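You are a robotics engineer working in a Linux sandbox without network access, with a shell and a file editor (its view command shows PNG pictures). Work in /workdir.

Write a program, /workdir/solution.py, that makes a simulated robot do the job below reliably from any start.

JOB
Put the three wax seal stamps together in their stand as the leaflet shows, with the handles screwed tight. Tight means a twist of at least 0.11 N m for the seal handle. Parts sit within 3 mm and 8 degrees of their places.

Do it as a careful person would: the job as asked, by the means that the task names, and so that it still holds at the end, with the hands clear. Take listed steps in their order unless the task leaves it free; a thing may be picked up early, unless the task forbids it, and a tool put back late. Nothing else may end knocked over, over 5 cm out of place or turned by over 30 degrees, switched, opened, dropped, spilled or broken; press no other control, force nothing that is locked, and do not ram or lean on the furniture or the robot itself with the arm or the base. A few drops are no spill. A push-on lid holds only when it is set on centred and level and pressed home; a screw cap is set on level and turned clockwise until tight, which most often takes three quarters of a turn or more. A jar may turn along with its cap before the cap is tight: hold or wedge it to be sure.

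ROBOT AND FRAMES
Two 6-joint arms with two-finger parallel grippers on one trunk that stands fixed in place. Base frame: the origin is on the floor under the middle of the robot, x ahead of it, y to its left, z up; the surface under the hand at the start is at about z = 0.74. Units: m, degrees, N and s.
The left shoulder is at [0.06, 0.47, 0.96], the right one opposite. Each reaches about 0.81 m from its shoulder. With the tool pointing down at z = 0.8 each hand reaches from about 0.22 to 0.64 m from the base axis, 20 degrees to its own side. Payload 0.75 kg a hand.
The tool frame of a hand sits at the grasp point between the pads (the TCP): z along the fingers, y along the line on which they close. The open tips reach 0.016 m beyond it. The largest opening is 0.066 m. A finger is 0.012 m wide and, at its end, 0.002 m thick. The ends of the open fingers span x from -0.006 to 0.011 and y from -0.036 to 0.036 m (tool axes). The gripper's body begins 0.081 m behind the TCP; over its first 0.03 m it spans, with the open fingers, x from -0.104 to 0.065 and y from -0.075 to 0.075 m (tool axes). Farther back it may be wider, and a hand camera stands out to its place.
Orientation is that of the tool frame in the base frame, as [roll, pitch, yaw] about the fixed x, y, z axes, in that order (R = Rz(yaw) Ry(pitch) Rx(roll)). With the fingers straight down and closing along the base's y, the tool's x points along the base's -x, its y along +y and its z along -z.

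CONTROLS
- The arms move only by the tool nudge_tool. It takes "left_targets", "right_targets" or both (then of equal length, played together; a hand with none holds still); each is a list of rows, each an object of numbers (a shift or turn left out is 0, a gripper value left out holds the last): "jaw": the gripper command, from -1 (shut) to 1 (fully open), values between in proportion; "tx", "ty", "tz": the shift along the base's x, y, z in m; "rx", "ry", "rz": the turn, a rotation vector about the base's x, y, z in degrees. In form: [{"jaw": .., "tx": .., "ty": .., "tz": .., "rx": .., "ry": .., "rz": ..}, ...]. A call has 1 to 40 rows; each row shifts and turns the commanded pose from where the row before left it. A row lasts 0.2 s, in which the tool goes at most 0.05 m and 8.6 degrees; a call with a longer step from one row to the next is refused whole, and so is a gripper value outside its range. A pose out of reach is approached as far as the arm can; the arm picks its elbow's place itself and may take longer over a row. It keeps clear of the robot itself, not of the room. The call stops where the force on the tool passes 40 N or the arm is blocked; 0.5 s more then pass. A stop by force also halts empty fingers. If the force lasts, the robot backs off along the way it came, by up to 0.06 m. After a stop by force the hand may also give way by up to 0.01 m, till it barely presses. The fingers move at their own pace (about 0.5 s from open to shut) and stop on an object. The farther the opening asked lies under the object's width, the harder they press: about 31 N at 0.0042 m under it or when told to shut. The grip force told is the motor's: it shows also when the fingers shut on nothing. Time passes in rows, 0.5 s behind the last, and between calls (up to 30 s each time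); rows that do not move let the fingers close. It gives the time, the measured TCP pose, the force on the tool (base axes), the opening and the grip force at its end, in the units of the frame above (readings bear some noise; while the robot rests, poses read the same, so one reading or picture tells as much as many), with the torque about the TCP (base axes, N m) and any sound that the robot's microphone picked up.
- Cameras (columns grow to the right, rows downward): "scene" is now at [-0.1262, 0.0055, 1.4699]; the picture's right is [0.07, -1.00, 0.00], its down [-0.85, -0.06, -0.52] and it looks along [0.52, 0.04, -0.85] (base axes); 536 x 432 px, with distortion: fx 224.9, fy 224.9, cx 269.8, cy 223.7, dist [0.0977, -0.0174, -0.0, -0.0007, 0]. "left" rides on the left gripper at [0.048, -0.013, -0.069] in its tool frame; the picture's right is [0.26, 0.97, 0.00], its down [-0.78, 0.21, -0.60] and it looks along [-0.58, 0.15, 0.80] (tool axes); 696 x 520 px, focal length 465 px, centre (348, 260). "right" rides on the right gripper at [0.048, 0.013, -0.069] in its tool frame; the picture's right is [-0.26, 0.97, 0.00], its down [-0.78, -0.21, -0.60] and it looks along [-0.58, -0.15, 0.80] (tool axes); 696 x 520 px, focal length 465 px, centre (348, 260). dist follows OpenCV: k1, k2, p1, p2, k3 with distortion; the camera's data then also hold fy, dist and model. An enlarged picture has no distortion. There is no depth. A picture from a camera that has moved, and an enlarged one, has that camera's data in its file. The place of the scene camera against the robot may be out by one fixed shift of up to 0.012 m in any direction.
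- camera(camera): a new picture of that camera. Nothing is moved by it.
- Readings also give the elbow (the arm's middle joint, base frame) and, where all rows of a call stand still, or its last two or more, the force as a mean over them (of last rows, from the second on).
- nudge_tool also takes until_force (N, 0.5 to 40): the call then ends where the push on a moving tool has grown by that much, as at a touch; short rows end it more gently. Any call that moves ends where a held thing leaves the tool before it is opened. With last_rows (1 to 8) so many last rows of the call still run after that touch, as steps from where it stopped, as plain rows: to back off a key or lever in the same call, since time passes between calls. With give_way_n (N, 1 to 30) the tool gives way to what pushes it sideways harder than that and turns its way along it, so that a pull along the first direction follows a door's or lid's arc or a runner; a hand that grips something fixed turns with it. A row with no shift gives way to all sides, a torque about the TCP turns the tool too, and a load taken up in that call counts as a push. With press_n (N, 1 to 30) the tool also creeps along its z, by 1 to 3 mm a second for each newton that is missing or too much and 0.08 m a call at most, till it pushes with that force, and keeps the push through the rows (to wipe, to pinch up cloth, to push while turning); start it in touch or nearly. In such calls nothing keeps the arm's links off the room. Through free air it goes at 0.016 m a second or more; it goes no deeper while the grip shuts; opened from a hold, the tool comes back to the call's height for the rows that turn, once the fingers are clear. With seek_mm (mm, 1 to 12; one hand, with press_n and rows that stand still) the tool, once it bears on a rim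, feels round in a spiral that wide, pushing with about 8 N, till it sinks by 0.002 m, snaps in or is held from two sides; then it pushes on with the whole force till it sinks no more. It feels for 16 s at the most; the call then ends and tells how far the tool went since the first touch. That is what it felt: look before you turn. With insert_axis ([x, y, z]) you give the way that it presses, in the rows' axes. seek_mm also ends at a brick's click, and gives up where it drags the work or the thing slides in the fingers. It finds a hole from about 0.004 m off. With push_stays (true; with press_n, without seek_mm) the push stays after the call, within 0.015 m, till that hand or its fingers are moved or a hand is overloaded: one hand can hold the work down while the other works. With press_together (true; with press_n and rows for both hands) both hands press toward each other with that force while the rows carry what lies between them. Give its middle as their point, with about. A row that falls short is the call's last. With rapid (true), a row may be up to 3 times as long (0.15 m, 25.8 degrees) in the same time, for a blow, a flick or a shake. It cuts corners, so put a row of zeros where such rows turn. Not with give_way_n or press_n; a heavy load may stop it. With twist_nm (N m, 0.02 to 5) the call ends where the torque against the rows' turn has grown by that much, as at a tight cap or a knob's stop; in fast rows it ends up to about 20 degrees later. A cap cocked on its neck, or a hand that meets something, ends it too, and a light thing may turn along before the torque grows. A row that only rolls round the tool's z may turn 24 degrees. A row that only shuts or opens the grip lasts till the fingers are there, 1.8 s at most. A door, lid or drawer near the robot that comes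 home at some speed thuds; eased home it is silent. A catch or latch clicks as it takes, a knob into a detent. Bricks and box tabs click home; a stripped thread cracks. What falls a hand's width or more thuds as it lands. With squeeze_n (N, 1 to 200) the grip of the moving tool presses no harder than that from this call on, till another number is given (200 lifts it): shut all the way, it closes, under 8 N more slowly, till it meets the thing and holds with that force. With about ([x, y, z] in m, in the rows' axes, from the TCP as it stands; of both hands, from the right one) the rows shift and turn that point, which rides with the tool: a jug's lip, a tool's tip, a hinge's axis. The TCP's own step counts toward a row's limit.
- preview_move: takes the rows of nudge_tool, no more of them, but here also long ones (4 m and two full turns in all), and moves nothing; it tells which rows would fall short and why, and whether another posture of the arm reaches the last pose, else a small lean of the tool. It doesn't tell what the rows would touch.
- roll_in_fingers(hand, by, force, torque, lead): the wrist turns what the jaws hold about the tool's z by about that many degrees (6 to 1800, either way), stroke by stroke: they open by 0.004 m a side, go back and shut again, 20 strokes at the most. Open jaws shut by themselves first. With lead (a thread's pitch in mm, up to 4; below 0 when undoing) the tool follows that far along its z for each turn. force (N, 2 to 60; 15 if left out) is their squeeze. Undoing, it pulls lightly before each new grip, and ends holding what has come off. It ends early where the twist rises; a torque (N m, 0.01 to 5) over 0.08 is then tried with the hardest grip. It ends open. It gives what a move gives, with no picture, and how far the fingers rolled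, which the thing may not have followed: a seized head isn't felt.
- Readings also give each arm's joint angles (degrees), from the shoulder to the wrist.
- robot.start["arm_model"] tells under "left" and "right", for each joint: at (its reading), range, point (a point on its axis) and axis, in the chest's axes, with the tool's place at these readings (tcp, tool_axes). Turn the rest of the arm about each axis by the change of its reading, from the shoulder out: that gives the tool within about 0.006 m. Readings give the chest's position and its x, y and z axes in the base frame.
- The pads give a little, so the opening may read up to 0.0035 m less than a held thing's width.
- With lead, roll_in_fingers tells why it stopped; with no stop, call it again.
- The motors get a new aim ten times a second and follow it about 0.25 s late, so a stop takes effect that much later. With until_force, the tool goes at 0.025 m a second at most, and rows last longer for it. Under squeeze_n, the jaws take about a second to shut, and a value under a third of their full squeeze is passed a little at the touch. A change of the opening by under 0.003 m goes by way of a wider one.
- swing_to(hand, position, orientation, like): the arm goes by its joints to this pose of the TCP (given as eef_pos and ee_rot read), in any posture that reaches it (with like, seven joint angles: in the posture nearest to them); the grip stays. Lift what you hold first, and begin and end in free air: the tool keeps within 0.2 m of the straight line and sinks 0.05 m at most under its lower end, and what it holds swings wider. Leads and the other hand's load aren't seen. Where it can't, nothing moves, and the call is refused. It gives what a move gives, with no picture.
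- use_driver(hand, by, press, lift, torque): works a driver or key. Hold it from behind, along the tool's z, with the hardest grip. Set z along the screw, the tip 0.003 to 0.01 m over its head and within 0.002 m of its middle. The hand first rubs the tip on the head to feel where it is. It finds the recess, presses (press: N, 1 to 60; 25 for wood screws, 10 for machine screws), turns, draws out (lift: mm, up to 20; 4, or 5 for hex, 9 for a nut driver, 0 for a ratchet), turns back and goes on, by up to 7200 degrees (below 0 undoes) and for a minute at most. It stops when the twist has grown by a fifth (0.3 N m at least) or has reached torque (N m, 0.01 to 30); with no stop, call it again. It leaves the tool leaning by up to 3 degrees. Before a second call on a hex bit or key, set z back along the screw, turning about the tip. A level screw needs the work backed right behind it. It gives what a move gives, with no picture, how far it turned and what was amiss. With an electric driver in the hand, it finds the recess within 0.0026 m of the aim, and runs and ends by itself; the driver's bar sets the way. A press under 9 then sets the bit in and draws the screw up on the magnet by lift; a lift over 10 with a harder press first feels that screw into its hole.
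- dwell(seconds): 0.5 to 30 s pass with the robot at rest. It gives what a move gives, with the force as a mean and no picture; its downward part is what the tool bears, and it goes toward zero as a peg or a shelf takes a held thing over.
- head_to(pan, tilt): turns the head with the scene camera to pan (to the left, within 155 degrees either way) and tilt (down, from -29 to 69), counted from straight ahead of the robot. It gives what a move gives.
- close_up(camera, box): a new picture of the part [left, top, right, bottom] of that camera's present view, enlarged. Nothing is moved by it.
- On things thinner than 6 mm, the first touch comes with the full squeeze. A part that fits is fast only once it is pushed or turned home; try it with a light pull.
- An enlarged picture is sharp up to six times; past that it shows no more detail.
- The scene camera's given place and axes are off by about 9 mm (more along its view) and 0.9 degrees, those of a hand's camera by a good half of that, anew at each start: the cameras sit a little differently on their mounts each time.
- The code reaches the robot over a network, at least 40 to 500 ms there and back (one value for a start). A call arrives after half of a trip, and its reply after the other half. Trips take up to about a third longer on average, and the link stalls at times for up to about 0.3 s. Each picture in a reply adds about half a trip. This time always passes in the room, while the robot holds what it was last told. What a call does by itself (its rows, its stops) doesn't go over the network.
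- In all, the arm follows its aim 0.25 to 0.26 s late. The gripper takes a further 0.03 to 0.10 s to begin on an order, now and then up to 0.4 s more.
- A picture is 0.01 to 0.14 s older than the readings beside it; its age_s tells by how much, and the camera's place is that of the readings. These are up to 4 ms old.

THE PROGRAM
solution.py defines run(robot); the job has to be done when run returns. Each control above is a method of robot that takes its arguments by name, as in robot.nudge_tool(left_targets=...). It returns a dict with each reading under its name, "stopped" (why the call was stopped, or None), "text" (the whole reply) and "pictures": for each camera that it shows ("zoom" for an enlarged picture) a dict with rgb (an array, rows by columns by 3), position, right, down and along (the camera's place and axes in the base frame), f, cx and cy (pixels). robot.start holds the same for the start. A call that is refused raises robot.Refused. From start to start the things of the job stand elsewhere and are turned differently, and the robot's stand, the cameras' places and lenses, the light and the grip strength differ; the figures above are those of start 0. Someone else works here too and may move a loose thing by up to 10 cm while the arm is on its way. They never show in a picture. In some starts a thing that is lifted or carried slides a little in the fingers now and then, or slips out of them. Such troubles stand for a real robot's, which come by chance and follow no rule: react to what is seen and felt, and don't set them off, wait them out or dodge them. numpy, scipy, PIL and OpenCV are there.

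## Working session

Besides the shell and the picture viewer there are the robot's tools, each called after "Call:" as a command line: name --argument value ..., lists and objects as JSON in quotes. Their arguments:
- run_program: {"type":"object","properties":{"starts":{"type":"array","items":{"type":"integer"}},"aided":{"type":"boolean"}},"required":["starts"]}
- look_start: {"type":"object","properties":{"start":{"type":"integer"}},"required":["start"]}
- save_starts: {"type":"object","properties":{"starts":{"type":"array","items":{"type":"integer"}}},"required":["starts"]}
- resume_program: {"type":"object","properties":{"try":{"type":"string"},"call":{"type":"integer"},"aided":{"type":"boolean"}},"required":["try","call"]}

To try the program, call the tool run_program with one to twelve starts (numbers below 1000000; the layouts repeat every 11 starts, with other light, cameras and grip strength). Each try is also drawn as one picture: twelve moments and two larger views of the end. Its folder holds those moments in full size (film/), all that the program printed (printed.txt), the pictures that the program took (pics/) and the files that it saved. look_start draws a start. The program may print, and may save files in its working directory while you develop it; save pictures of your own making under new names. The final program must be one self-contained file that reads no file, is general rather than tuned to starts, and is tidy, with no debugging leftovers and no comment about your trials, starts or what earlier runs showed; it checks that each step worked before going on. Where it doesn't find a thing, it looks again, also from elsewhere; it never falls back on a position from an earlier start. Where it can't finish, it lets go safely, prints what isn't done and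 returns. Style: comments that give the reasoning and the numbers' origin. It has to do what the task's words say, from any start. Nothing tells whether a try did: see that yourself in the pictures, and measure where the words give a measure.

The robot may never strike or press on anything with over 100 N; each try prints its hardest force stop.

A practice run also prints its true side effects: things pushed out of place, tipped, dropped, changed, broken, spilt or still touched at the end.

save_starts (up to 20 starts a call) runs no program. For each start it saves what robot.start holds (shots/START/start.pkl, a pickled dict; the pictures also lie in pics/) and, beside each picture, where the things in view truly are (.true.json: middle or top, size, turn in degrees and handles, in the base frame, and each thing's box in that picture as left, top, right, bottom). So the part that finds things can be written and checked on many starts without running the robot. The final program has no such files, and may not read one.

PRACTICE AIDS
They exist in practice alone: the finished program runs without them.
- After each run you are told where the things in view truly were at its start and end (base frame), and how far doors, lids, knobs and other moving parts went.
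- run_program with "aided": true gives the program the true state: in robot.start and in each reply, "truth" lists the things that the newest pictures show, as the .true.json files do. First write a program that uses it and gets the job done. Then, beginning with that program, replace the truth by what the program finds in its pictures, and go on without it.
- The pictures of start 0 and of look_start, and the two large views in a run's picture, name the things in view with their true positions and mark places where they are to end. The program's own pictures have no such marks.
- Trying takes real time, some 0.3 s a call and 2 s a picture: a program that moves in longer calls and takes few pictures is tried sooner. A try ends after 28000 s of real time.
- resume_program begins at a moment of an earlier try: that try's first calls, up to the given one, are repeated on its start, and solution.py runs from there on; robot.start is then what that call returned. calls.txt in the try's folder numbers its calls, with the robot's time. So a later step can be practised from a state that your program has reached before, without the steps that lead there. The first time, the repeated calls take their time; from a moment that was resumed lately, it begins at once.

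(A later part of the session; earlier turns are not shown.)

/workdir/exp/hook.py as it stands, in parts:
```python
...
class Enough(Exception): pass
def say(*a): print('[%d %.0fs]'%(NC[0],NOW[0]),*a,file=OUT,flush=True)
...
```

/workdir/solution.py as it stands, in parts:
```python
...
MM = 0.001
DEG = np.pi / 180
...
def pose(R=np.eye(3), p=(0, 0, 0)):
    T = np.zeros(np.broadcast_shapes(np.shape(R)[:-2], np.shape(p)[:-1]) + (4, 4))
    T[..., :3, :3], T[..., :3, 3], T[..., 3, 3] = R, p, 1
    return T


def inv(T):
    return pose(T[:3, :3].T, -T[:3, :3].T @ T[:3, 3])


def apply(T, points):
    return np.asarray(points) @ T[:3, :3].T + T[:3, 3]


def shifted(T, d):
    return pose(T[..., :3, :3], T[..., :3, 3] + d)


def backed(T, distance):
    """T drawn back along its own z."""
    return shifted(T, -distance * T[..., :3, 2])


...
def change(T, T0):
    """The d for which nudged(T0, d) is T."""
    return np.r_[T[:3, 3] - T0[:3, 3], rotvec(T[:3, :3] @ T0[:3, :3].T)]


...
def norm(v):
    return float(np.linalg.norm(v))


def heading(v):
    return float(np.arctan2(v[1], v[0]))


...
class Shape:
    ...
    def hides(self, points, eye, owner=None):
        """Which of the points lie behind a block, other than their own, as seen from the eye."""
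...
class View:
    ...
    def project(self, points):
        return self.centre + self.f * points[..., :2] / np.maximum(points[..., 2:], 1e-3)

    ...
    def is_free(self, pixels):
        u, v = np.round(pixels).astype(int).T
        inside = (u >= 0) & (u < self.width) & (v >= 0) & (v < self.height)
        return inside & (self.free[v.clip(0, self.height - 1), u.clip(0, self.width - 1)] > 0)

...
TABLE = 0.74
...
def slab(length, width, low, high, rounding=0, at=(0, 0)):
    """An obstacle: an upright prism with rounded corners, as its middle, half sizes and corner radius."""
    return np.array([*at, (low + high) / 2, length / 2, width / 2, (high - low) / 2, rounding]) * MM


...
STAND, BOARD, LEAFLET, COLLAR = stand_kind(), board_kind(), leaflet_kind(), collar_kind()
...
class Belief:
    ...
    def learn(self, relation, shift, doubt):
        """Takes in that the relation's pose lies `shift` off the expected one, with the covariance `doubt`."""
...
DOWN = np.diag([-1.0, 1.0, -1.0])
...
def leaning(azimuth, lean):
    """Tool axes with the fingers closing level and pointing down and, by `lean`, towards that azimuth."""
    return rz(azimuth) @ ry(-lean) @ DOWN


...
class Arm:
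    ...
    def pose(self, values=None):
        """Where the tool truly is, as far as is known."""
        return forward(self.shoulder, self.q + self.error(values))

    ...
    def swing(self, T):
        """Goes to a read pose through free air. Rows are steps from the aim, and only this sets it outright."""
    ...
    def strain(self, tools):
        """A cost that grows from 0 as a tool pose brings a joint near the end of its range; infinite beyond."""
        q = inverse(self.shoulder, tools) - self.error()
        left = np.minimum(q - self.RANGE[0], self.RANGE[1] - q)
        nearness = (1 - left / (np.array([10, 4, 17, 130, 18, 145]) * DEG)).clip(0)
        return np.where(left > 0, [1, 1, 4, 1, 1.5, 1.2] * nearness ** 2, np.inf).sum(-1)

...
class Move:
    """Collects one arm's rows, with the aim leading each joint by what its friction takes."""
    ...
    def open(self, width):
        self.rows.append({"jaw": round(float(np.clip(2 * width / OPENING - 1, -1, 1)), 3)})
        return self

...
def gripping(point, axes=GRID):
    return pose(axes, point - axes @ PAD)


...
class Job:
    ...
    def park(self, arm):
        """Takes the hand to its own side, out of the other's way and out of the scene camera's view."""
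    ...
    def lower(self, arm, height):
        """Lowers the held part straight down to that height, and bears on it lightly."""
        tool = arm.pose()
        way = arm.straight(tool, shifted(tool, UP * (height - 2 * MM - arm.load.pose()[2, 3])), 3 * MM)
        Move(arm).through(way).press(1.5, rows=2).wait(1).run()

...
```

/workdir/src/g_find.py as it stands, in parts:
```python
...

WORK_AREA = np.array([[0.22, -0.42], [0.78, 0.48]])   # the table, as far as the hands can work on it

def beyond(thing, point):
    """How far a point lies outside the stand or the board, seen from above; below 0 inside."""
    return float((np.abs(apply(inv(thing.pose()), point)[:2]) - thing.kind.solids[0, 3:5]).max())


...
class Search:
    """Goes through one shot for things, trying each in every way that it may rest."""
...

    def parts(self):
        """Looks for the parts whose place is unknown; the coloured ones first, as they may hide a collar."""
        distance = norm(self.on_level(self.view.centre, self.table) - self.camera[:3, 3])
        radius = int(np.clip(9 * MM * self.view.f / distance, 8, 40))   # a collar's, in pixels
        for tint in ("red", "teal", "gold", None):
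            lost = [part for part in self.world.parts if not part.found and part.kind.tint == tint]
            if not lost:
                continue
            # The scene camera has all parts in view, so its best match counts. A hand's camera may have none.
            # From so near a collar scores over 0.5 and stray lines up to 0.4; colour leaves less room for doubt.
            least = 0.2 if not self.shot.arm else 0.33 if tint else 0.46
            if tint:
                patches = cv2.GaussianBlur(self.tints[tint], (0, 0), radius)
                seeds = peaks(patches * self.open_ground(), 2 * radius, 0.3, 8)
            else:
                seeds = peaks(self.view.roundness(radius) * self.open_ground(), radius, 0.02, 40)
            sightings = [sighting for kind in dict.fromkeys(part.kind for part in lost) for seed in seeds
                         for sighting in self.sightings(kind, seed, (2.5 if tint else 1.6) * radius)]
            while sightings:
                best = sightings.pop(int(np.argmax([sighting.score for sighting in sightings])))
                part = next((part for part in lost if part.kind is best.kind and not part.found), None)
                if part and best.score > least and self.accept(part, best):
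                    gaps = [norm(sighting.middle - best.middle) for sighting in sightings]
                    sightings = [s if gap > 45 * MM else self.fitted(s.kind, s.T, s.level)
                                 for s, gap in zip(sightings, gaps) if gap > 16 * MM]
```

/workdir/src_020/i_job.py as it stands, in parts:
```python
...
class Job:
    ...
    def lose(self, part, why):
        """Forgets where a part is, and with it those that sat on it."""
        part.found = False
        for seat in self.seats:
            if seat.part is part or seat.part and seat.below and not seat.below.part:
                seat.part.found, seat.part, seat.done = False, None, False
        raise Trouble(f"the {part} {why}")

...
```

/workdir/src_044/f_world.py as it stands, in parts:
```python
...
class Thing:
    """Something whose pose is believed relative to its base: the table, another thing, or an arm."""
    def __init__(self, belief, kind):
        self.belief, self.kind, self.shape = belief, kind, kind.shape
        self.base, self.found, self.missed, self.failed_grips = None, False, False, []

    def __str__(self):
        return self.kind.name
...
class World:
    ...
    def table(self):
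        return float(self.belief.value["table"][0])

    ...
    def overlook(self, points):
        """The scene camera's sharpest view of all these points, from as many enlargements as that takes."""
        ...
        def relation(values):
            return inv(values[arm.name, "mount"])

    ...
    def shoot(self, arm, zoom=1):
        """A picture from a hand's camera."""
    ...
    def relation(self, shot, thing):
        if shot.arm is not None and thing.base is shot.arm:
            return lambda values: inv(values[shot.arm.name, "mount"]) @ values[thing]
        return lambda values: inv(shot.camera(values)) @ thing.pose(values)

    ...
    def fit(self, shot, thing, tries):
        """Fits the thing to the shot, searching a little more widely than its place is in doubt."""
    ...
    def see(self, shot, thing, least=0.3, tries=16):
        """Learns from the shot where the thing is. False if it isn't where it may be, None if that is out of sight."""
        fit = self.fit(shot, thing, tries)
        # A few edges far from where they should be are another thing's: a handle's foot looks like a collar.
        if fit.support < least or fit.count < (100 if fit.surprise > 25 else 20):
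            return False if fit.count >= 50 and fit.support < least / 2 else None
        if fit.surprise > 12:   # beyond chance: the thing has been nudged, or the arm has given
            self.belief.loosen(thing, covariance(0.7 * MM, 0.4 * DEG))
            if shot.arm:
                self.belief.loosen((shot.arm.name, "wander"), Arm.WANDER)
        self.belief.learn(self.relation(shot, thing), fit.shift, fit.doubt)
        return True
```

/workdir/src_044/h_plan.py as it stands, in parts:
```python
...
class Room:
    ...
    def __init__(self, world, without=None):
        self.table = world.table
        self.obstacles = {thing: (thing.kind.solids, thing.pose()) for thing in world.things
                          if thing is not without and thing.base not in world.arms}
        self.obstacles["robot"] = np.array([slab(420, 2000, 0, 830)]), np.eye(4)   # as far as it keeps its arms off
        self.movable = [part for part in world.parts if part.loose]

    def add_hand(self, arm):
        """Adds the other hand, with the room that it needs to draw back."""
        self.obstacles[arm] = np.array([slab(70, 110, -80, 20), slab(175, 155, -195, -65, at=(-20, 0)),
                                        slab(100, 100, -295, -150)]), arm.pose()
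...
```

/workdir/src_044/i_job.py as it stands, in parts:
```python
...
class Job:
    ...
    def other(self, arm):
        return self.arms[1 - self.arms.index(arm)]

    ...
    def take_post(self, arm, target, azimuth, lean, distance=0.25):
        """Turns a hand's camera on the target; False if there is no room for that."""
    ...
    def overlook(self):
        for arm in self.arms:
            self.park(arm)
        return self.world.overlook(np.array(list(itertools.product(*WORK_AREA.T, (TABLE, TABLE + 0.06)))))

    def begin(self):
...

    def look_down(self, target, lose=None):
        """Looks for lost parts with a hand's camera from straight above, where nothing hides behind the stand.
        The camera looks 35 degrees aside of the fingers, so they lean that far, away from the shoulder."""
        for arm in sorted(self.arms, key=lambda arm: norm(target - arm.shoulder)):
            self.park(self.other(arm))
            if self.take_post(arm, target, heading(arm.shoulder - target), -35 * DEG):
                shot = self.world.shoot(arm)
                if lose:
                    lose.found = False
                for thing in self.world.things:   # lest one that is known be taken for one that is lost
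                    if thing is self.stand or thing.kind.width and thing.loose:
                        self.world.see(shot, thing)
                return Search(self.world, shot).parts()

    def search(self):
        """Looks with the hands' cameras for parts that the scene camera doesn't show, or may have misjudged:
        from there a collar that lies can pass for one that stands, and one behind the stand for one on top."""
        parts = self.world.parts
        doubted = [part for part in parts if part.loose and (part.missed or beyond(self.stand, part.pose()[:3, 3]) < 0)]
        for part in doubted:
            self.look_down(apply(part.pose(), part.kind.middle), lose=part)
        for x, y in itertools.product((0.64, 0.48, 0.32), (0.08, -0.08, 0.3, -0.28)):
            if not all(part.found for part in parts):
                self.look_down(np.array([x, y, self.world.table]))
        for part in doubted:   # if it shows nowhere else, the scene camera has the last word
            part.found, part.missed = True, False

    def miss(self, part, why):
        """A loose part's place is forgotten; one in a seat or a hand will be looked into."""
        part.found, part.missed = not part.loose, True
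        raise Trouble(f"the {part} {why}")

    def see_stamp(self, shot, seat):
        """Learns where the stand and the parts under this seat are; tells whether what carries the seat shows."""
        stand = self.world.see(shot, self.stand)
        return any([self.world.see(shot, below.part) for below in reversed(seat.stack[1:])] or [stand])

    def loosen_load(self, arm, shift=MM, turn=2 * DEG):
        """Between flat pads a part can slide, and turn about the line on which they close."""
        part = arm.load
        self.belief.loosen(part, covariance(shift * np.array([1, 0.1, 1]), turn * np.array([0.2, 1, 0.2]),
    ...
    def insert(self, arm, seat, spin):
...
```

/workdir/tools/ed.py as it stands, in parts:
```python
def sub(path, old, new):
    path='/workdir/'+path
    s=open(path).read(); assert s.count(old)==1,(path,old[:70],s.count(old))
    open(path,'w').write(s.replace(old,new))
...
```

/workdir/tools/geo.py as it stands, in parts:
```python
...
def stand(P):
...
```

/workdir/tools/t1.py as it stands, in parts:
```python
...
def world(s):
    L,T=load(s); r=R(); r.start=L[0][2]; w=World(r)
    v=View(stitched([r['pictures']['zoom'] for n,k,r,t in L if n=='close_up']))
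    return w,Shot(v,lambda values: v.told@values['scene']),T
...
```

View /workdir/runs/044_start308/pics/140_left.png

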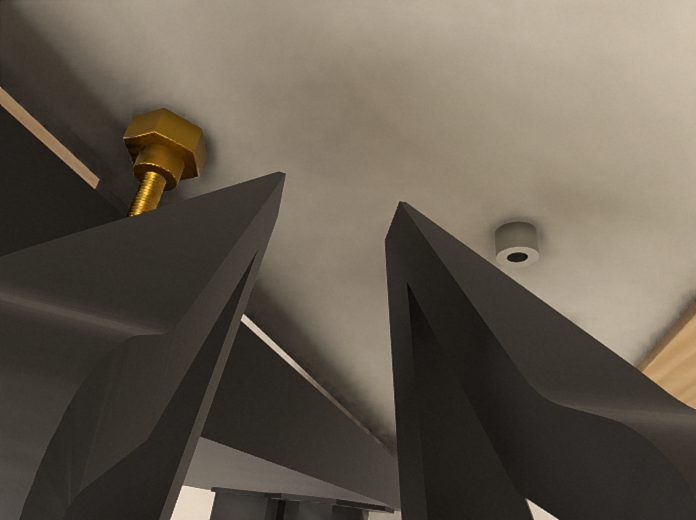

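View /tmp/end_scene.png

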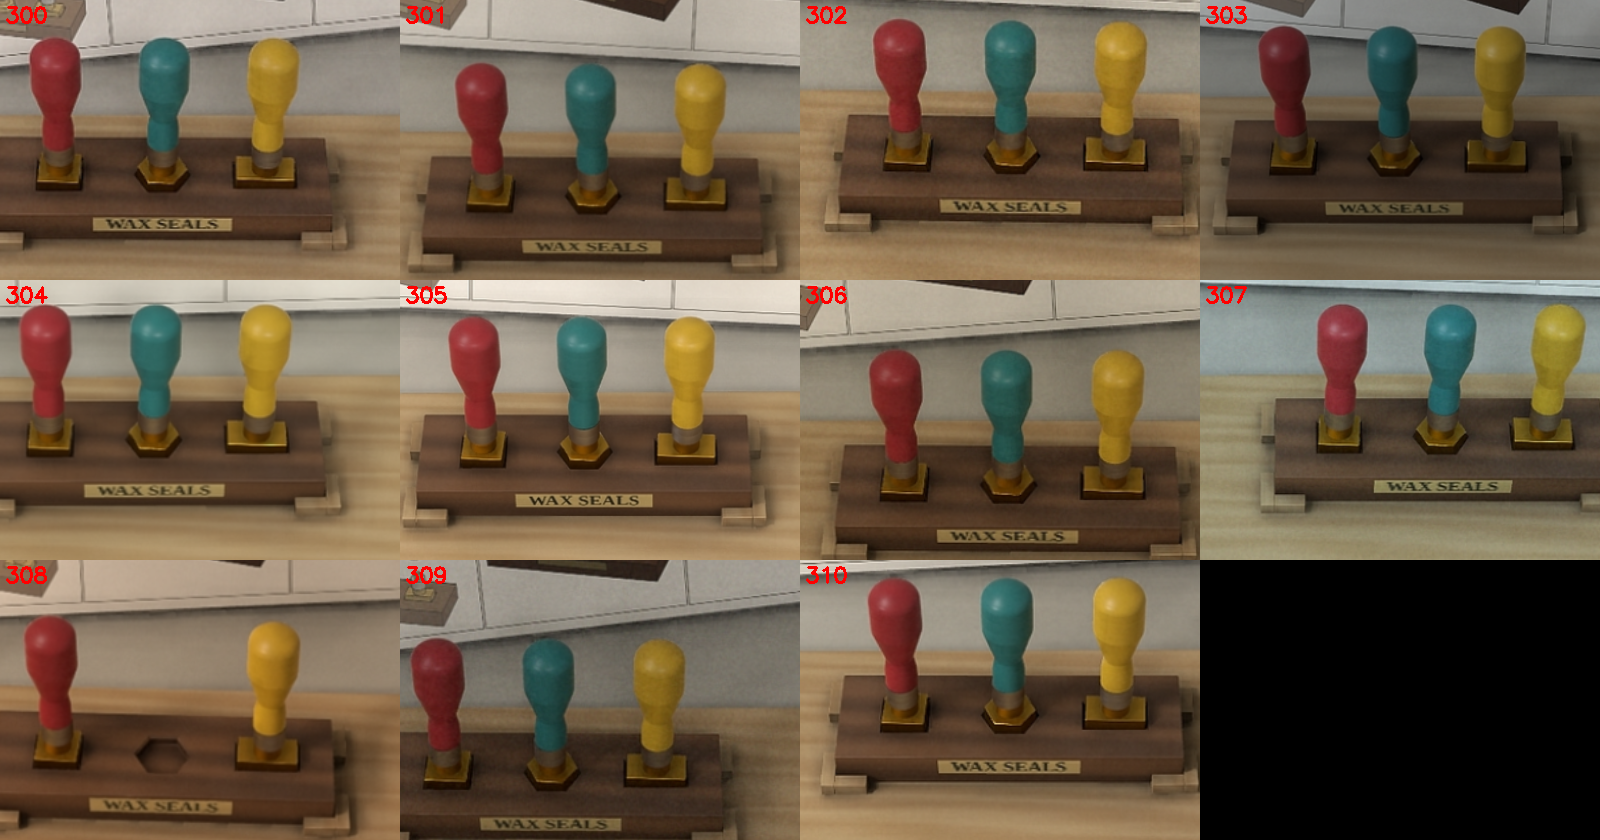

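```bash
cd /workdir; cat src/e_arm.py
```

```text
# ---------------------------------------------------------------- the arms
# Link lengths and joint ranges are those of robot.start["arm_model"]. The joints are counted here as
# azimuth, shoulder, elbow, and the wrist's roll, pitch and roll.

UPPER_ARM, FOREARM, WRIST_TO_TCP = np.hypot(0.3, 0.06), 0.3, 0.1997
CRANK = np.arctan2(0.06, 0.3)
DOWN = np.diag([-1.0, 1.0, -1.0])
OPENING = 66 * MM


def forward(shoulder, q):
    q = np.moveaxis(q, -1, 0)
    azimuth, forearm = rz(q[0]), ry(q[1] + q[2])
    wrist = azimuth @ (UPPER_ARM * ry(q[1] + CRANK) + FOREARM * forearm)
    R = azimuth @ forearm @ rz(q[3]) @ ry(q[4]) @ rz(q[5])
    return pose(R, shoulder + wrist[..., 2] + WRIST_TO_TCP * R[..., 2])


def inverse(shoulder, T):
    """Joint angles for a tool pose; for one out of reach, those of the stretched arm."""
    x, y, z = np.moveaxis(backed(T, WRIST_TO_TCP)[..., :3, 3] - shoulder, -1, 0)
    d = np.sqrt(x ** 2 + y ** 2 + z ** 2).clip(0.05, UPPER_ARM + FOREARM - 1e-6)
    azimuth, polar = np.arctan2(y, x), np.arctan2(np.hypot(x, y), z)
    upper = polar - np.arccos((UPPER_ARM ** 2 + d ** 2 - FOREARM ** 2) / (2 * UPPER_ARM * d))
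    fore = polar + np.arccos((FOREARM ** 2 + d ** 2 - UPPER_ARM ** 2) / (2 * FOREARM * d))
    M = np.moveaxis(ry(-fore) @ rz(-azimuth) @ T[..., :3, :3], (-2, -1), (0, 1))
    return np.stack([azimuth, upper - CRANK, fore - upper + CRANK, np.arctan2(M[1, 2], M[0, 2]),
                     np.arccos(M[2, 2].clip(-1, 1)), np.arctan2(M[2, 1], -M[2, 0])], -1)


def leaning(azimuth, lean):
    """Tool axes with the fingers closing level and pointing down and, by `lean`, towards that azimuth."""
    return rz(azimuth) @ ry(-lean) @ DOWN


def line(A, B, step, turn):
    """Poses from A (left out) to B, at most `step` and `turn` apart."""
    d = change(B, A)
    n = int(max(norm(d[:3]) / step, norm(d[3:]) / turn)) + 1
    return [nudged(A, d * k / n) for k in range(1, n + 1)]


class Halted(Exception):
    """A move was refused or cut short: by force, by the arm's reach, or as the held thing left the fingers."""


class Link:
    """The robot's controls, and its newest readings."""

    def __init__(self, robot):
        self.robot, self.reading, self.arms = robot, robot.start, []

    def call(self, name, **arguments):
        try:
            reply = getattr(self.robot, name)(**arguments)
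        except self.robot.Refused as refusal:
            raise Halted(f"{name} was refused: {refusal}") from None
        if "left_eef_pos" in reply:
            self.reading = reply
        fault = reply.get("stopped") or next((key for key in reply if "out of reach" in key), None)
        if fault:   # that leaves the aims of both arms about where the tools are, so they have to be set anew
            for arm in self.arms:
                arm.aim, arm.synced = forward(arm.shoulder, arm.q), False
            raise Halted(fault)
        return reply


class Arm:
    """Moves the true tool, which lies off the read one, against the joints' friction."""

    # A joint is a spring (N m per radian, from the force readings) with dry friction: it moves only
    # once its aim leads it by the angles of `leads`, and rests wherever the lead lies between them.
    STIFFNESS = np.array([1.6, 2.2, 2.8, 0.7, 0.8, 0.4]) / DEG
    OFFSET = np.diag(np.array([1.0, 1.5, 1.5, 2.5, 2.5, 3.5]) * DEG) ** 2       # between motor and link
    WANDER = np.diag(np.array([0.04, 0.05, 0.08, 0.15, 0.15, 0.15]) * DEG) ** 2  # its part that goes with posture
    # Within the joints' own ranges, but the elbow stays bent by 23 degrees: straighter than that, its
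    # friction reads as the 40 N that stop a move. The wrist stays bent too, or its rolls would race,
    # and the upper arm doesn't lean far back, where it would meet the wall.
    RANGE = np.array([[-170, -24, CRANK / DEG + 23, -150, 12, -165], [170, 69.5, 165, 150, 120, 165]]) * DEG

    def __init__(self, link, belief, name):
        self.link, self.belief, self.name = link, belief, name
        self.sign = 1 if name == "left" else -1
        self.shoulder = (np.round(link.reading["chest position"], 3)
                         + link.robot.start["arm_model"][name]["point"][1])
        self.aim, self.synced, self.parked, self.load = None, False, False, None
        self.extra_lead = np.zeros((2, 6))
        self.last_seen = self.q
        link.arms.append(self)
        belief.put((name, "offset"), np.zeros(6), self.OFFSET)
        belief.put((name, "wander"), np.zeros(6), self.WANDER)

    def reading(self, what):
        return self.link.reading[f"{self.name}_{what}"]

    @property
    def q(self):
        R = Rotation.from_euler("xyz", self.reading("ee_rot"), degrees=True).as_matrix()
        return inverse(self.shoulder, pose(R, self.reading("eef_pos")))

    @property
    def width(self):
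        return self.reading("gripper_width")

    def error(self, values=None):
        values = values or self.belief.value
        return values[self.name, "offset"] + values[self.name, "wander"]

    def pose(self, values=None):
        """Where the tool truly is, as far as is known."""
        return forward(self.shoulder, self.q + self.error(values))

    def jacobian(self, q):
        T = forward(self.shoulder, q)
        return np.array([change(forward(self.shoulder, q + d), T) for d in 1e-5 * np.eye(6)]).T / 1e-5

    def leads(self, q):
        """How far the aim has to lead each joint that is to move backwards, and forwards."""
        out = UPPER_ARM * np.sin(q[1] + CRANK) + FOREARM * np.sin(q[1] + q[2]) - 0.5   # loads the shoulder
        return self.extra_lead + DEG * np.array([[-0.18, -2.8 - 5.4 * out, -0.87, -0.2, -0.3, -0.22],
                                                 [0.18, -0.33 - 1.5 * out, 0.08, 0.2, 0.18, 0.22]])

    def swing(self, T):
        """Goes to a read pose through free air. Rows are steps from the aim, and only this sets it outright."""
        angles = Rotation.from_matrix(T[:3, :3]).as_euler("xyz", degrees=True).round(1)
        place = T[:3, 3].round(4)
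        self.link.call("swing_to", hand=self.name, position=place.tolist(), orientation=angles.tolist(),
                       like=list(self.reading("joint angles")))
        self.aim = pose(Rotation.from_euler("xyz", angles, degrees=True).as_matrix(), place)
        self.synced = True

    def go(self, *legs):
        """Follows true joint angles through free air, and learns from how far the joints fell short."""
        move = Move(self)
        for leg in legs:
            move.through(leg).wait(1)
        move.wait(1).run()
        short = (move.q - self.q).clip(-0.5 * DEG, 0.5 * DEG)
        for joint in np.flatnonzero(np.abs(move.last_run) > 1 * DEG):
            self.extra_lead[int(move.last_run[joint] > 0), joint] += 0.15 * short[joint]

    def straight(self, A, B, step):
        return inverse(self.shoulder, np.array(line(A, B, step, 6 * DEG)))

    def between(self, a, b):
        """A way by the joints, which keeps the wrist bent if it is bent at both ends."""
        d = change(forward(self.shoulder, b), forward(self.shoulder, a))
        n = int(max(norm(d[:3]) / 0.035, norm(d[3:]) / (7 * DEG), np.abs(b - a).max() / (9 * DEG))) + 1
        return np.linspace(a, b, n + 1)[1:]

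    def raised(self, T, by):
        """T lifted, and drawn in where that would stretch an arm that is nearly straight."""
        wrist = backed(T, WRIST_TO_TCP)[..., :3, 3] - self.shoulder
        before, after = (np.linalg.norm(v, axis=-1, keepdims=True) for v in (wrist, wrist + UP * by))
        return shifted(T, (wrist + UP * by) * np.minimum(1, before.clip(0.56) / after) - wrist)

    def strain(self, tools):
        """A cost that grows from 0 as a tool pose brings a joint near the end of its range; infinite beyond."""
        q = inverse(self.shoulder, tools) - self.error()
        left = np.minimum(q - self.RANGE[0], self.RANGE[1] - q)
        nearness = (1 - left / (np.array([10, 4, 17, 130, 18, 145]) * DEG)).clip(0)
        return np.where(left > 0, [1, 1, 4, 1, 1.5, 1.2] * nearness ** 2, np.inf).sum(-1)

    def trim(self, point, goal):
        """Brings a point of the tool over a goal. The azimuth and the wrist's pitch do it, since they
        have the least friction; the tool tilts by a third of a degree for each millimetre."""
        aim = self.q + self.leads(self.q).mean(0)   # no joint is about to move
        step = np.zeros(6)
        for turn in range(7):
            tool = self.pose()
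            miss = (goal - apply(tool, point))[:2]
            if turn and norm(miss) < (0.25 + 0.05 * turn) * MM:
                break
            J = self.jacobian(self.q)
            J = (J[:3] + np.cross(J[3:].T, tool[:3, :3] @ point).T)[:2]
            step[[0, 4]] = np.linalg.solve(J[:, [0, 4]], miss).clip(-2 * DEG, 2 * DEG)
            aim += 0.8 * step if turn else step
            # The arm follows small changes of its aim in steps of over a millimetre. A jog of the
            # shoulder's aim, too small to move that joint, makes it take up the rest.
            Move(self).aim_at(aim - [0, 0.7 * DEG, 0, 0, 0, 0]).aim_at(aim).run()

    def sinking(self):
        """How the tool moves for each radian of the shoulder: mostly down, and a little inward."""
        return self.jacobian(self.q)[:3, 1]

    def sink(self, depth):
        """Lowers the tool by the shoulder alone, so that friction keeps the other joints as they are trimmed.
        It ends that far down, or bearing on something with the 3 N that two idle steps build up."""
        aim, goal, idle = inverse(self.shoulder, self.aim), self.pose()[2, 3] - depth, 0
        aim[1] = self.q[1] + self.leads(self.q)[1, 1]
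        while idle < 2 and self.pose()[2, 3] > goal:
            height = self.pose()[2, 3]
            step = np.clip(height - goal + MM, 2.5 * MM, 4 * MM)
            aim[1] -= step / self.sinking()[2]
            Move(self).aim_at(aim).run()
            idle = idle + 1 if height - self.pose()[2, 3] < step / 3 else 0

    def jiggle(self):
        """Goes on bearing down, which works a part down a lead-in, while the tool rolls to and fro by
        4 degrees and the azimuth and the wrist's pitch push it about with some 2 N."""
        aim, move = inverse(self.shoulder, self.aim) + [0, 0.4 * DEG, 0, 0, 0, 0], Move(self)
        for phase in np.arange(1, 19) * np.pi / 9:
            move.aim_at(aim + DEG * np.array([0.5, 0, 0, 0, 0.6, 4]) * np.sin(phase * np.array([2, 0, 0, 0, 1, 3])))
        move.wait(1).run()


class Move:
    """Collects one arm's rows, with the aim leading each joint by what its friction takes."""

    def __init__(self, arm):
        self.arm, self.rows = arm, []
        self.q, self.push, self.last_run = arm.q, np.zeros(6), np.zeros(6)
        back, ahead = arm.leads(self.q)
        # 0 where the joint is about to move backwards, 1 where forwards.
        self.taut = np.clip((inverse(arm.shoulder, arm.aim) - self.q - back) / (ahead - back), 0, 1)

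    def aim_at(self, q):
        arm = self.arm
        for T in line(arm.aim, forward(arm.shoulder, q), 0.049, 8.55 * DEG):
            d = change(T, arm.aim)
            d = np.r_[d[:3].round(4), (d[3:] / DEG).round(2)]   # as the robot rounds them
            arm.aim = nudged(arm.aim, np.r_[d[:3], d[3:] * DEG])
            self.rows.append(dict(zip(("tx", "ty", "tz", "rx", "ry", "rz"), d.tolist())))
        return self

    def _aim(self, taut):
        back, ahead = self.arm.leads(self.q)
        self.aim_at(self.q + back + taut * (ahead - back) + self.push)

    def _push(self, down):
        return -down * self.arm.jacobian(self.q)[2] / Arm.STIFFNESS if down else np.zeros(6)

    def through(self, route, down=0.0):
        """Goes through true joint angles, a row for each, pressing down with `down` newtons meanwhile."""
        for k, goal in enumerate(route):
            step = goal - self.arm.error() - self.q
            self.last_run = np.where(step * self.last_run < 0, step, self.last_run + step)
            taut = np.clip(self.taut + step / (0.1 * DEG), 0, 1)
            if k == 0 and abs(taut - self.taut)[1:3].max() > 0.3:
                # Shoulder and elbow first take up their slack, or the other joints would run ahead.
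                self._aim(0.15 * self.taut + 0.85 * taut)
            self.q, self.taut = self.q + step, taut
            self.push = self._push(down)
            self._aim(taut)
        return self

    def press(self, down, rows=1):
        """Changes the downward push where the tool stands."""
        first, last = self.push, self._push(down)
        for k in range(1, rows + 1):
            self.push = first + (last - first) * k / rows
            self._aim(self.taut)
        return self

    def open(self, width):
        self.rows.append({"jaw": round(float(np.clip(2 * width / OPENING - 1, -1, 1)), 3)})
        return self

    def shut(self):
        return self.open(0)

    def wait(self, rows):
        self.rows += [{}] * rows
        return self

    def run(self, **options):
        for first in range(0, len(self.rows), 40):
            self.arm.link.call("nudge_tool", **{f"{self.arm.name}_targets": self.rows[first:first + 40]}, **options)
```

```bash
cd /workdir && sed -n 145,330p src/h_plan.py; cat exp/x_res.py; grep -n "" runs/044_start308/calls.txt | sed -n 96,116p
```

```text
        return np.array(spots)


def cheapest(costs):
    return np.unravel_index(np.argmin(costs), costs.shape)


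# ---------------------------------------------------------------- planning a part's way to its seat

class Seat:
    """A part's place in the finished set: `local` on its base, which the part meets `entry` above there."""

    def __init__(self, parts, stand, below, local, entry, threaded=False):
        self.parts, self.kind, self.stand, self.below = parts, parts[0].kind, stand, below
        self.local, self.entry, self.threaded = pose(p=local), entry, threaded
        self.part, self.done, self.tries = None, False, 0
        self.turned = 0.0   # how far a handle has been screwed
        self.stack = [self] + (below.stack if below else [])   # this seat and those under it
        self.die = self.stack[-1]

    @property
    def base(self):
        return self.die.part if self.below else self.stand

    def pose(self, values=None):
        return (self.base or self.die).pose(values) @ self.local

    def mouth(self):
        return apply(self.pose(), UP * self.entry)


def grip_point(kind, T, height=None):
    """Where the pads meet a part; on a lying one, high enough to keep the fingertips off the ground."""
    point = apply(T, UP * (height or kind.grip))
    point[2] = max(point[2], apply(T, kind.shape.points)[:, 2].min() + 10 * MM)
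    return point


def shunned(part, arm, axes):
    """The cost of grips that lie within some 15 degrees of one that has failed."""
    return sum(2 * np.exp(10 * (np.sum(axes * failed, (-2, -1)) - 3)) for by, failed in part.failed_grips if by is arm)


def any_grip(world, part):
    """The roomiest grip on a thick stretch of the part, whatever can be done with it afterwards: its cost,
    the arm, the tool's axes, the opening, how far up the part's axis it is, and how far above that."""
    around, beside, T, grips = Room(world), Room(world, part), part.pose(), []
    askew = (2 * GRID[..., 1] @ T[:3, 2]) ** 2   # 1 for fingers that close 30 degrees off square
    for arm, solid in itertools.product(world.arms, part.kind.solids[:2]):   # all but a die's stud
        height, width = solid[2], 2 * solid[3:5].max()
        for rise in np.arange(0, width / 3, 4 * MM):   # the fingertips still reach to its middle
            tools = gripping(grip_point(part.kind, T, height) + UP * rise)
            closing = askew + shunned(part, arm, GRID) + beside.costs(arm, tools, width, 0)
            closing += rise / (2 * MM) + 3 * (width < 17 * MM)   # at a die's boss, its base may be in the way
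            for spare, risk in ((1.5 * SPARE, 0), (SPARE, 1), (SPARE / 2, 3)):
                costs = closing + risk + around.costs(arm, tools, width + spare)
                grips.append((costs.min(), arm, GRID[cheapest(costs)], width + spare, height, rise))
    return min(grips, key=lambda grip: grip[0])


class Plan:
    """The next grip on a part, chosen by the cost of all that has to follow.

    The lean of the fingers against the part's axis stays while it is held. Where no one grip suits
    both its present place and its seat, it is stood on a free spot and gripped again. A lying part is
    stood up by a change of lean, after being laid down nearer if that is needed.
    Tables of costs are indexed by spot, arm, azimuth and lean.
    """

    def __init__(self, world, part, seat, avoid=()):
        self.part, self.kind, self.seat, self.arms = part, part.kind, seat, world.arms
        self.room = Room(world, part)
        self.spots = self.room.spots([seat.pose()[:3, 3], *avoid])
        self.period = max(1, round(self.kind.period / STEP))
        T = part.pose()
        self.upright, self.lying = lean_of(T) < 5 * DEG, lean_of(T) > 60 * DEG
        self.first = heading(T[:3, 0] if self.upright else -T[:3, 2])   # the part's own azimuths count from here
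        self.axis = rz(-self.first) @ T[:3, 2]
        self.sway = 0 if self.upright else self.kind.sway
        self.arm, self.axes, self.spare, self.rise, self.direct = None, None, SPARE, 0, False

        seating = self.table(seat.pose(), heading(seat.pose()[:3, 0]))
        seating += self.cramped(seating.swapaxes(1, 2)).swapaxes(1, 2)
        self.seating = seating.reshape(2, -1, self.period, len(LEANS)).min(1)[:, np.arange(48) % self.period]
        upright = np.array([self.table(pose(p=spot)) for spot in self.spots])
        self.from_upright = TRANSFER + np.stack(
            [(np.roll(upright, -yaw, 2) + self.seating).min((1, 2, 3)) for yaw in range(48)], 1)
        self.standing = (upright.min(2) + self.from_upright.min(1)[:, None, None]).min(0)
        self.staging = self.standing_up(self.axis)
        if self.lying:
            self.rest = self.kind.resting(rz(-self.first) @ T[:3, :3])
            lying = np.array([self.table(shifted(self.rest, spot)) for spot in self.spots])
            self.from_lying = TRANSFER + np.stack([(lying + self.askew(axis) + self.standing_up(axis)).min((1, 2, 3))
                                                   for axis in rz(AZIMUTHS) @ self.axis], 1)
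            along, against = ((np.roll(lying, -side, 2) + self.from_lying[:, None, :, None]).min((0, 2))[:, None]
                              for side in (0, 24))
            self.staging = np.minimum(self.staging, np.where(np.cos(AZIMUTHS[:, None]) > 0, along, against))

    def choose(self, aside=False, filled=None):
        """Chooses the grip and returns its cost: for a move `aside` only, or with another seat `filled` first."""
        self.direct = self.upright and not aside
        if filled:
            self.room.obstacles[filled] = filled.kind.solids, filled.pose()
        later = self.askew(self.axis) + (np.minimum(self.staging, self.seating) if self.direct else self.staging)
        for k, arm in enumerate(self.arms):
            later[k] += shunned(self.part, arm, rz(self.first) @ GRID)
        best = np.inf
        for spare, rise, cost in HOLDS[:-1] if self.lying else HOLDS:   # the last would pinch a lying part's very top
            if cost + later.min() < best:
                costs = self.table(self.part.pose(), self.first, spare, rise) + cost + later
                arm, azimuth, lean = cheapest(costs)
                if costs.min() < best:
                    best, self.arm, self.axes = costs.min(), self.arms[arm], rz(self.first) @ GRID[azimuth, lean]
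                    self.spare, self.rise = spare, rise
        self.room.obstacles.pop(filled, None)
        return best

    def table(self, T, first=0.0, spare=SPARE, rise=0.0):
        """The cost of each arm's grips on the part at T. At a middling lean the camera sees most."""
        tools = gripping(grip_point(self.kind, T) + UP * rise, rz(first) @ GRID)
        costs = np.array([self.room.costs(arm, tools, self.kind.width + spare) for arm in self.arms])
        return costs + ((LEANS - 25 * DEG) / (50 * DEG)) ** 2

    def cramped(self, ring):
        """The cost of too little room to start a handle on its thread."""
        return np.interp(sweeps(ring) * STEP / DEG, (30, 45, 90), (20, 2, 0)) * self.seat.threaded

    @staticmethod
    def slant(axis):
        """Each grip's lean against a part's axis."""
        return wrap(LEANS + np.arctan2(axis[0] * np.cos(AZIMUTHS) + axis[1] * np.sin(AZIMUTHS), axis[2])[:, None])

    def askew(self, axis):
        """The cost of fingers that don't close square to the axis, or that meet a die's base."""
        off = np.abs(GRID[..., 1] @ axis)   # the sine, which is near enough to the angle
        able = (off < 25 * DEG) & (np.abs(self.slant(axis)) < self.kind.slant)
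        return np.where(able, (off / (10 * DEG)) ** 2, np.inf)

    def standing_up(self, axis):
        """The cost that follows each grip if the part is stood on a spot, if need be a little tilted."""
        tilt = (self.slant(axis)[..., None] - LEANS) / max(self.sway, 2.6 * DEG)
        cost = (self.standing[:, None, None] + np.where(np.abs(tilt) <= 1, tilt ** 2 * (self.sway > 0), np.inf)).min(-1)
        return np.where(np.abs(GRID[..., 1] @ axis) < np.sin(8 * DEG), cost, np.inf)

    def grip(self):
        return gripping(grip_point(self.kind, self.part.pose()) + UP * self.rise, self.axes)

    def destination(self, local):
        """For the part held at `local`: where to put it, and whether that is its seat; None if nowhere."""
        yaws, options = pose(rz(AZIMUTHS), self.spots[:, None]), []
        for share in (0, -0.5, 0.5, -1, 1) if self.sway else (0,):
            tilted = self.kind.resting(rot(local[1, :3] * share * self.sway))
            options.append((yaws @ tilted, self.from_upright + share ** 2))
        if self.lying:
            options.append((yaws @ self.rest, self.from_lying))
        if self.direct:
            options.append((self.seat.pose() @ pose(rz(AZIMUTHS[::self.period])), 0))
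        best = np.inf, None, False
        for targets, later in options:
            cost, seated = self.room.costs(self.arm, targets @ inv(local), self.kind.width + SPARE), targets.ndim == 3
            cost += self.cramped(cost) if seated else np.minimum(later, 100)
            if cost.min() < best[0]:
                best = cost.min(), targets[cheapest(cost)], seated
        return best[1:]

    def blockers(self):
        """The loose parts in the way of the grip, or of putting the part down."""
        grip = self.grip()
        local = inv(grip) @ self.part.pose()
        target = self.destination(local)[0]
        stations = [(grip, self.spare)] + ([] if target is None else [(target @ inv(local), SPARE)])
        crowds = [self.room.crowding(self.arm, tool, self.kind.width + spare) for tool, spare in stations]
        return [owner for crowd in crowds for owner, cost in crowd.items() if cost == BLOCKED]

# ---- resume, stop once the given seat is done
_bring=Job.bring
def bring(self,seat):
    if self.seats[UNTIL].done: raise Enough()
    return _bring(self,seat)
Job.bring=bring
96:96 194.8 s nudge_tool
97:97 196.0 s nudge_tool
98:98 197.3 s nudge_tool
99:99 198.5 s nudge_tool
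100:100 199.6 s nudge_tool
101:101 200.7 s nudge_tool
102:102 201.7 s nudge_tool
103:103 202.8 s nudge_tool
104:104 207.4 s nudge_tool
105:105 207.7 s close_up
106:106 210.1 s nudge_tool
107:107 211.5 s nudge_tool
108:108 213.7 s nudge_tool
109:109 214.1 s close_up
110:110 219.7 s nudge_tool
111:111 221.3 s nudge_tool
112:112 226.6 s nudge_tool
113:113 226.9 s camera
114:114 228.2 s nudge_tool
115:115 234.7 s nudge_tool
116:116 235.0 s camera
```

```bash
cd /workdir && cat > /tmp/x_pv.py <<'EOF'

def run(robot):
    job=Job(robot); arm=job.arms[0]
    job.park(job.arms[1]); job.park(arm)
    arm.swing(pose(DOWN,(0.3,0.25,0.9)))
    Move(arm).open(0.035).run()
    first=True
    for az,lean in ((0,0),(0,-20),(0,-40),(0,-55),(-45,-35),(-90,0),(-90,30),(-135,30),(180,30),(180,50),(-60,20)):
        out=''
        for x in (0.17,0.18,0.19,0.2,0.21,0.22,0.23):
            T=gripping(np.array([x,0.217,0.757]),leaning(az*DEG,lean*DEG))
            if not np.isfinite(arm.strain(T)): out+=' -'; continue
            rows=[]
            for A,B in ((arm.aim,shifted(T,np.array([0.3-x,0,0.1]))),(shifted(T,np.array([0.3-x,0,0.1])),backed(T,0.045)),(backed(T,0.045),T)):
                d=change(B,A); rows.append(dict(zip(("tx","ty","tz","rx","ry","rz"),np.r_[d[:3],d[3:]/DEG].tolist())))
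            try: t=robot.preview_move(left_targets=rows)['text']
            except robot.Refused as e: t='REF '+str(e)
            if first or (az,lean,x) in ((0,-40,0.19),(0,0,0.23)): print(az,lean,x,t[:500]); first=False
            out+=' %s'%('B' if 'body' in t else 'R' if t.startswith('REF') else 's' if 'short' in t and 'no row' not in t.lower() else 'o')
        print(az,lean,out)
EOF
cat src/*.py /tmp/x_pv.py > solution.py; python3 -m py_compile solution.py
```

```text
(no output)
```

Call:
run_program --starts '[308]' --aided true

```text
start 308: the program ran to its end; ended at 31 s after 74 calls; force stops 0; side effects: none; picture: runs/045_start308/film.png
truly, at the start (base frame, m): square seal die middle [0.457, -0.084, 0.77], turned -126.0 degrees; seal collar middle [0.597, -0.006, 0.755], turned 13.0 degrees; hexagonal seal die middle [0.267, 0.261, 0.761], turned 69.0 degrees; oblong seal die middle [0.505, 0.195, 0.77], turned 31.0 degrees; seal collar middle [0.481, -0.233, 0.755], turned -68.0 degrees; seal handle middle [0.526, -0.244, 0.785], turned -120.0 degrees; seal handle middle [0.578, 0.224, 0.785], turned 124.0 degrees; seal handle middle [0.307, -0.098, 0.776], turned -71.0 degrees; seal stand middle [0.54, 0.02, 0.76], turned -90.0 degrees; seal project board middle [0.515, 0.02, 0.748], turned -90.0 degrees
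truly, at the end (base frame, m): square seal die middle [0.457, -0.084, 0.77], turned -126.0 degrees; hexagonal seal die middle [0.267, 0.261, 0.761], turned 69.0 degrees; oblong seal die middle [0.505, 0.195, 0.77], turned 31.0 degrees; seal handle middle [0.526, -0.244, 0.785], turned -120.0 degrees; seal handle middle [0.578, 0.224, 0.785], turned 124.0 degrees; seal handle middle [0.307, -0.098, 0.776], turned -71.0 degrees; seal project board middle [0.515, 0.02, 0.748], turned -90.0 degrees; seal stand middle [0.54, 0.02, 0.76], turned -90.0 degrees
0 0 0.17 left hand would fall short: row 2, 3 (row 2: the arm would meet the robot's body; short by 0.022 m and 0.0 degrees; no clear posture reaches the last pose from here)
0 0 0.23 every row is in reach
0 0  B B B B o o o
0 -20  B B o o o o o
0 -40 0.19 every row is in reach
0 -40  B o o o o o o
0 -55  B o o o o o o
-45 -35  B B B o o o o
-90 0  B B B B B B o
-90 30  B B B B B B B
-135 30  B B B B o o o
180 30  s s s s s s s
180 50  s s s s s s s
-60 20  - - - - - - -
```

```bash
cd /workdir && python3 - <<'EOF'
import sys; sys.path.insert(0,'tools')
from ed import sub, between
sub('src/f_world.py','''        self.base, self.found, self.missed, self.failed_grips = None, False, False, []
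''','''        self.base, self.found, self.missed, self.failed_grips = None, False, False, []
        self.last_seen = None   # where it last showed beyond doubt
''')
sub('src/f_world.py','''        self.belief.learn(self.relation(shot, thing), fit.shift, fit.doubt)
        return True
''','''        self.belief.learn(self.relation(shot, thing), fit.shift, fit.doubt)
        if fit.support > 0.45:
            thing.last_seen = thing.pose()[:3, 3]
        return True
''')
sub('src/g_find.py','WORK_AREA = np.array([[0.22, -0.42], [0.78, 0.48]])','WORK_AREA = np.array([[0.17, -0.42], [0.78, 0.48]])')
sub('src/g_find.py','''    def parts(self):
''','''    def shows(self, places):
        """Which of these places are in plain view: well clear of the picture's edge, the fingers and the stand."""
        points, (shape, T) = apply(self.back, places), self.known[self.world.stand]
        free = [self.view.is_free(self.view.project(points) + way) for way in itertools.product((-25, 25), repeat=2)]
        return np.all(free, 0) & ~shape.hides(apply(inv(T), points), inv(T)[:3, 3])

    def parts(self):
''')
sub('src/h_plan.py','''        self.obstacles["robot"] = np.array([slab(420, 2000, 0, 830)]), np.eye(4)   # as far as it keeps its arms off
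        self.movable = [part for part in world.parts if part.loose]
''','''        self.movable = [part for part in world.parts if part.loose]
        # The robot keeps its hands from coming nearer than 0.21 m, but fingers that point back reach 3 cm farther in.
        front = min([0.21] + [apply(part.pose(), part.kind.middle)[0] - 10 * MM for part in self.movable])
        self.obstacles["robot"] = np.array([slab(2 * front / MM, 2000, 0, 830)]), np.eye(4)
''')
sub('src/i_job.py','''        return self.world.overlook(np.array(list(itertools.product(*WORK_AREA.T, (TABLE, TABLE + 0.06)))))
''','''        area = WORK_AREA.clip([0.22, -1])   # the trunk hides what lies nearer
        return self.world.overlook(np.array(list(itertools.product(*area.T, (TABLE, TABLE + 0.06)))))
''')
s=open('src/i_job.py').read()
a=s.index('    def look_down('); b=s.index('    def miss(')
s=s[:a]+'''    def look_down(self, target, lose=None):
        """Looks for lost parts with a hand's camera from straight above; gives that search, or None if no arm can.
        The camera looks 35 degrees aside of the fingers, so they lean that far, away from the shoulder."""
        for arm in sorted(self.arms, key=lambda arm: norm(target - arm.shoulder)):
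            self.park(self.other(arm))
            try:
                if not self.take_post(arm, target, heading(arm.shoulder - target), -35 * DEG):
                    continue
            except Halted as halt:   # one view the less is no reason to give up the search
                print(f"No view from there: {halt}.")
                for either in (arm, self.other(arm)):
                    self.park(either)
                continue
            shot = self.world.shoot(arm)
            if lose:
                lose.found = False
            for thing in self.world.things:   # lest one that is known be taken for one that is lost
                if thing is self.stand or thing.kind.width and thing.loose:
                    self.world.see(shot, thing)
            search = Search(self.world, shot)
            search.parts()
            return search

    def search(self):
        """Looks with the hands' cameras for parts that the scene camera doesn't show, or may have misjudged:
        from there a collar that lies can pass for one that stands, and one behind the stand for one on top."""
        parts = self.world.parts
        doubted = [part for part in parts if part.loose and (part.missed or beyond(self.stand, part.pose()[:3, 3]) < 0)]
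        for part in doubted:
            self.look_down(apply(part.pose(), part.kind.middle), lose=part)
        # The search spreads from where a part was last seen, or from the stand, till it has covered the table.
        grid = itertools.product(np.arange(0.19, 0.72, 0.03), np.arange(-0.38, 0.45, 0.03), [self.world.table + 0.015])
        places = np.array([place for place in grid if beyond(self.stand, np.array(place)) > 0])
        while len(places) and (lost := [part for part in parts if not part.found]):
            origin = self.stand.pose()[:3, 3] if lost[0].last_seen is None else lost[0].last_seen
            target = min(places, key=lambda place: norm(place - origin))
            search = self.look_down(target)
            places = places[np.linalg.norm(places - target, axis=1) > 0.05]
            if search:
                places = places[~search.shows(places)]
        for part in doubted:   # if it shows nowhere else, the scene camera has the last word
            part.found, part.missed = True, False

'''+s[b:]
open('src/i_job.py','w').write(s)
EOF
grep -n "def slab" -A6 src/*.py; grep -n "last_seen" src/*.py; grep -n "camera" runs/044_start308/calls.txt | sed -n 20,34p; grep -n "close_up" runs/044_start308/calls.txt | sed -n 8,30p | tr '\n' ' '
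cat > /tmp/x_sw.py <<'EOF'

_ld=Job.look_down
def look_down(self,target,lose=None):
    r=_ld(self,target,lose); say('LD',np.round(target,3),r is not None); return r
Job.look_down=look_down
_shows=Search.shows
def shows(self,places):
    r=_shows(self,places); say('SHOWS',r.sum(),'of',len(places)); return r
Search.shows=shows
def assemble(self):
    w=self.world
    ghost=Thing(w.belief,COLLAR); ghost.last_seen=np.array([.27,.26,.74]); w.parts.append(ghost)
    self.search()
    say('GHOST',ghost.found, ghost.found and ghost.pose()[:3,3])
    raise Enough()
Job.assemble=assemble
EOF
./mk.sh /tmp/x_sw.py; python3 -m py_compile solution.py; cat src/*.py | awk 'length>120'
```

```text
src/c_things.py:24:def slab(length, width, low, high, rounding=0, at=(0, 0)):
src/c_things.py-25-    """An obstacle: an upright prism with rounded corners, as its middle, half sizes and corner radius."""
src/c_things.py-26-    return np.array([*at, (low + high) / 2, length / 2, width / 2, (high - low) / 2, rounding]) * MM
src/c_things.py-27-
src/c_things.py-28-
src/c_things.py-29-def post(radius, low, high, at=(0, 0)):
src/c_things.py-30-    return slab(2 * radius, 2 * radius, low, high, radius, at)
src/e_arm.py:90:        self.last_seen = self.q
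src/f_world.py:11:        self.last_seen = None   # where it last showed beyond doubt
src/f_world.py:120:        gone = norm((q - arm.last_seen) / np.array([10, 10, 20, 40, 20, 40]) / DEG)
src/f_world.py:122:        arm.last_seen = q
src/f_world.py:201:            thing.last_seen = thing.pose()[:3, 3]
src/i_job.py:174:            origin = self.stand.pose()[:3, 3] if lost[0].last_seen is None else lost[0].last_seen
87:87 179.2 s camera
91:91 188.2 s camera
113:113 226.9 s camera
116:116 235.0 s camera
126:126 253.6 s camera
130:130 273.9 s camera
133:133 288.0 s camera
136:136 302.3 s camera
139:139 316.3 s camera
142:142 330.7 s camera
145:145 344.8 s camera
148:148 358.8 s camera
151:151 371.8 s camera
154:154 384.4 s camera
157:157 397.7 s camera
55:55 101.5 s close_up 59:59 107.9 s close_up 92:92 189.0 s close_up 105:105 207.7 s close_up 109:109 214.1 s close_up 117:117 235.4 s close_up 118:118 235.9 s close_up 119:119 236.4 s close_up 120:120 236.9 s close_up 121:121 237.4 s close_up 122:122 237.9 s close_up 164:164 419.4 s close_up 165:165 419.9 s close_up 166:166 420.3 s close_up 167:167 420.9 s close_up 168:168 421.4 s close_up 169:169 421.9 s close_up 210:210 601.3 s close_up 211:211 601.8 s close_up 212:212 602.3 s close_up 213:213 602.8 s close_up 214:214 603.3 s close_up 215:215 603.8 s close_up 
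```

Call:
save_starts --starts '[308]'

```text
shots/308: start.pkl, pics/000_scene.true.json, pics/000_right.true.json, pics/000_left.true.json
```

```bash
cd /workdir && sed -i 's/self.last_seen = None   # where/self.last_place = None   # where/; s/thing.last_seen = /thing.last_place = /' src/f_world.py && sed -i 's/lost\[0\].last_seen/lost[0].last_place/g' src/i_job.py && sed -i 's/ghost.last_seen/ghost.last_place/' /tmp/x_sw.py && ./mk.sh /tmp/x_sw.py && python3 -m py_compile solution.py && cat src/*.py | awk 'length>120'
```

```text
(no output)
```

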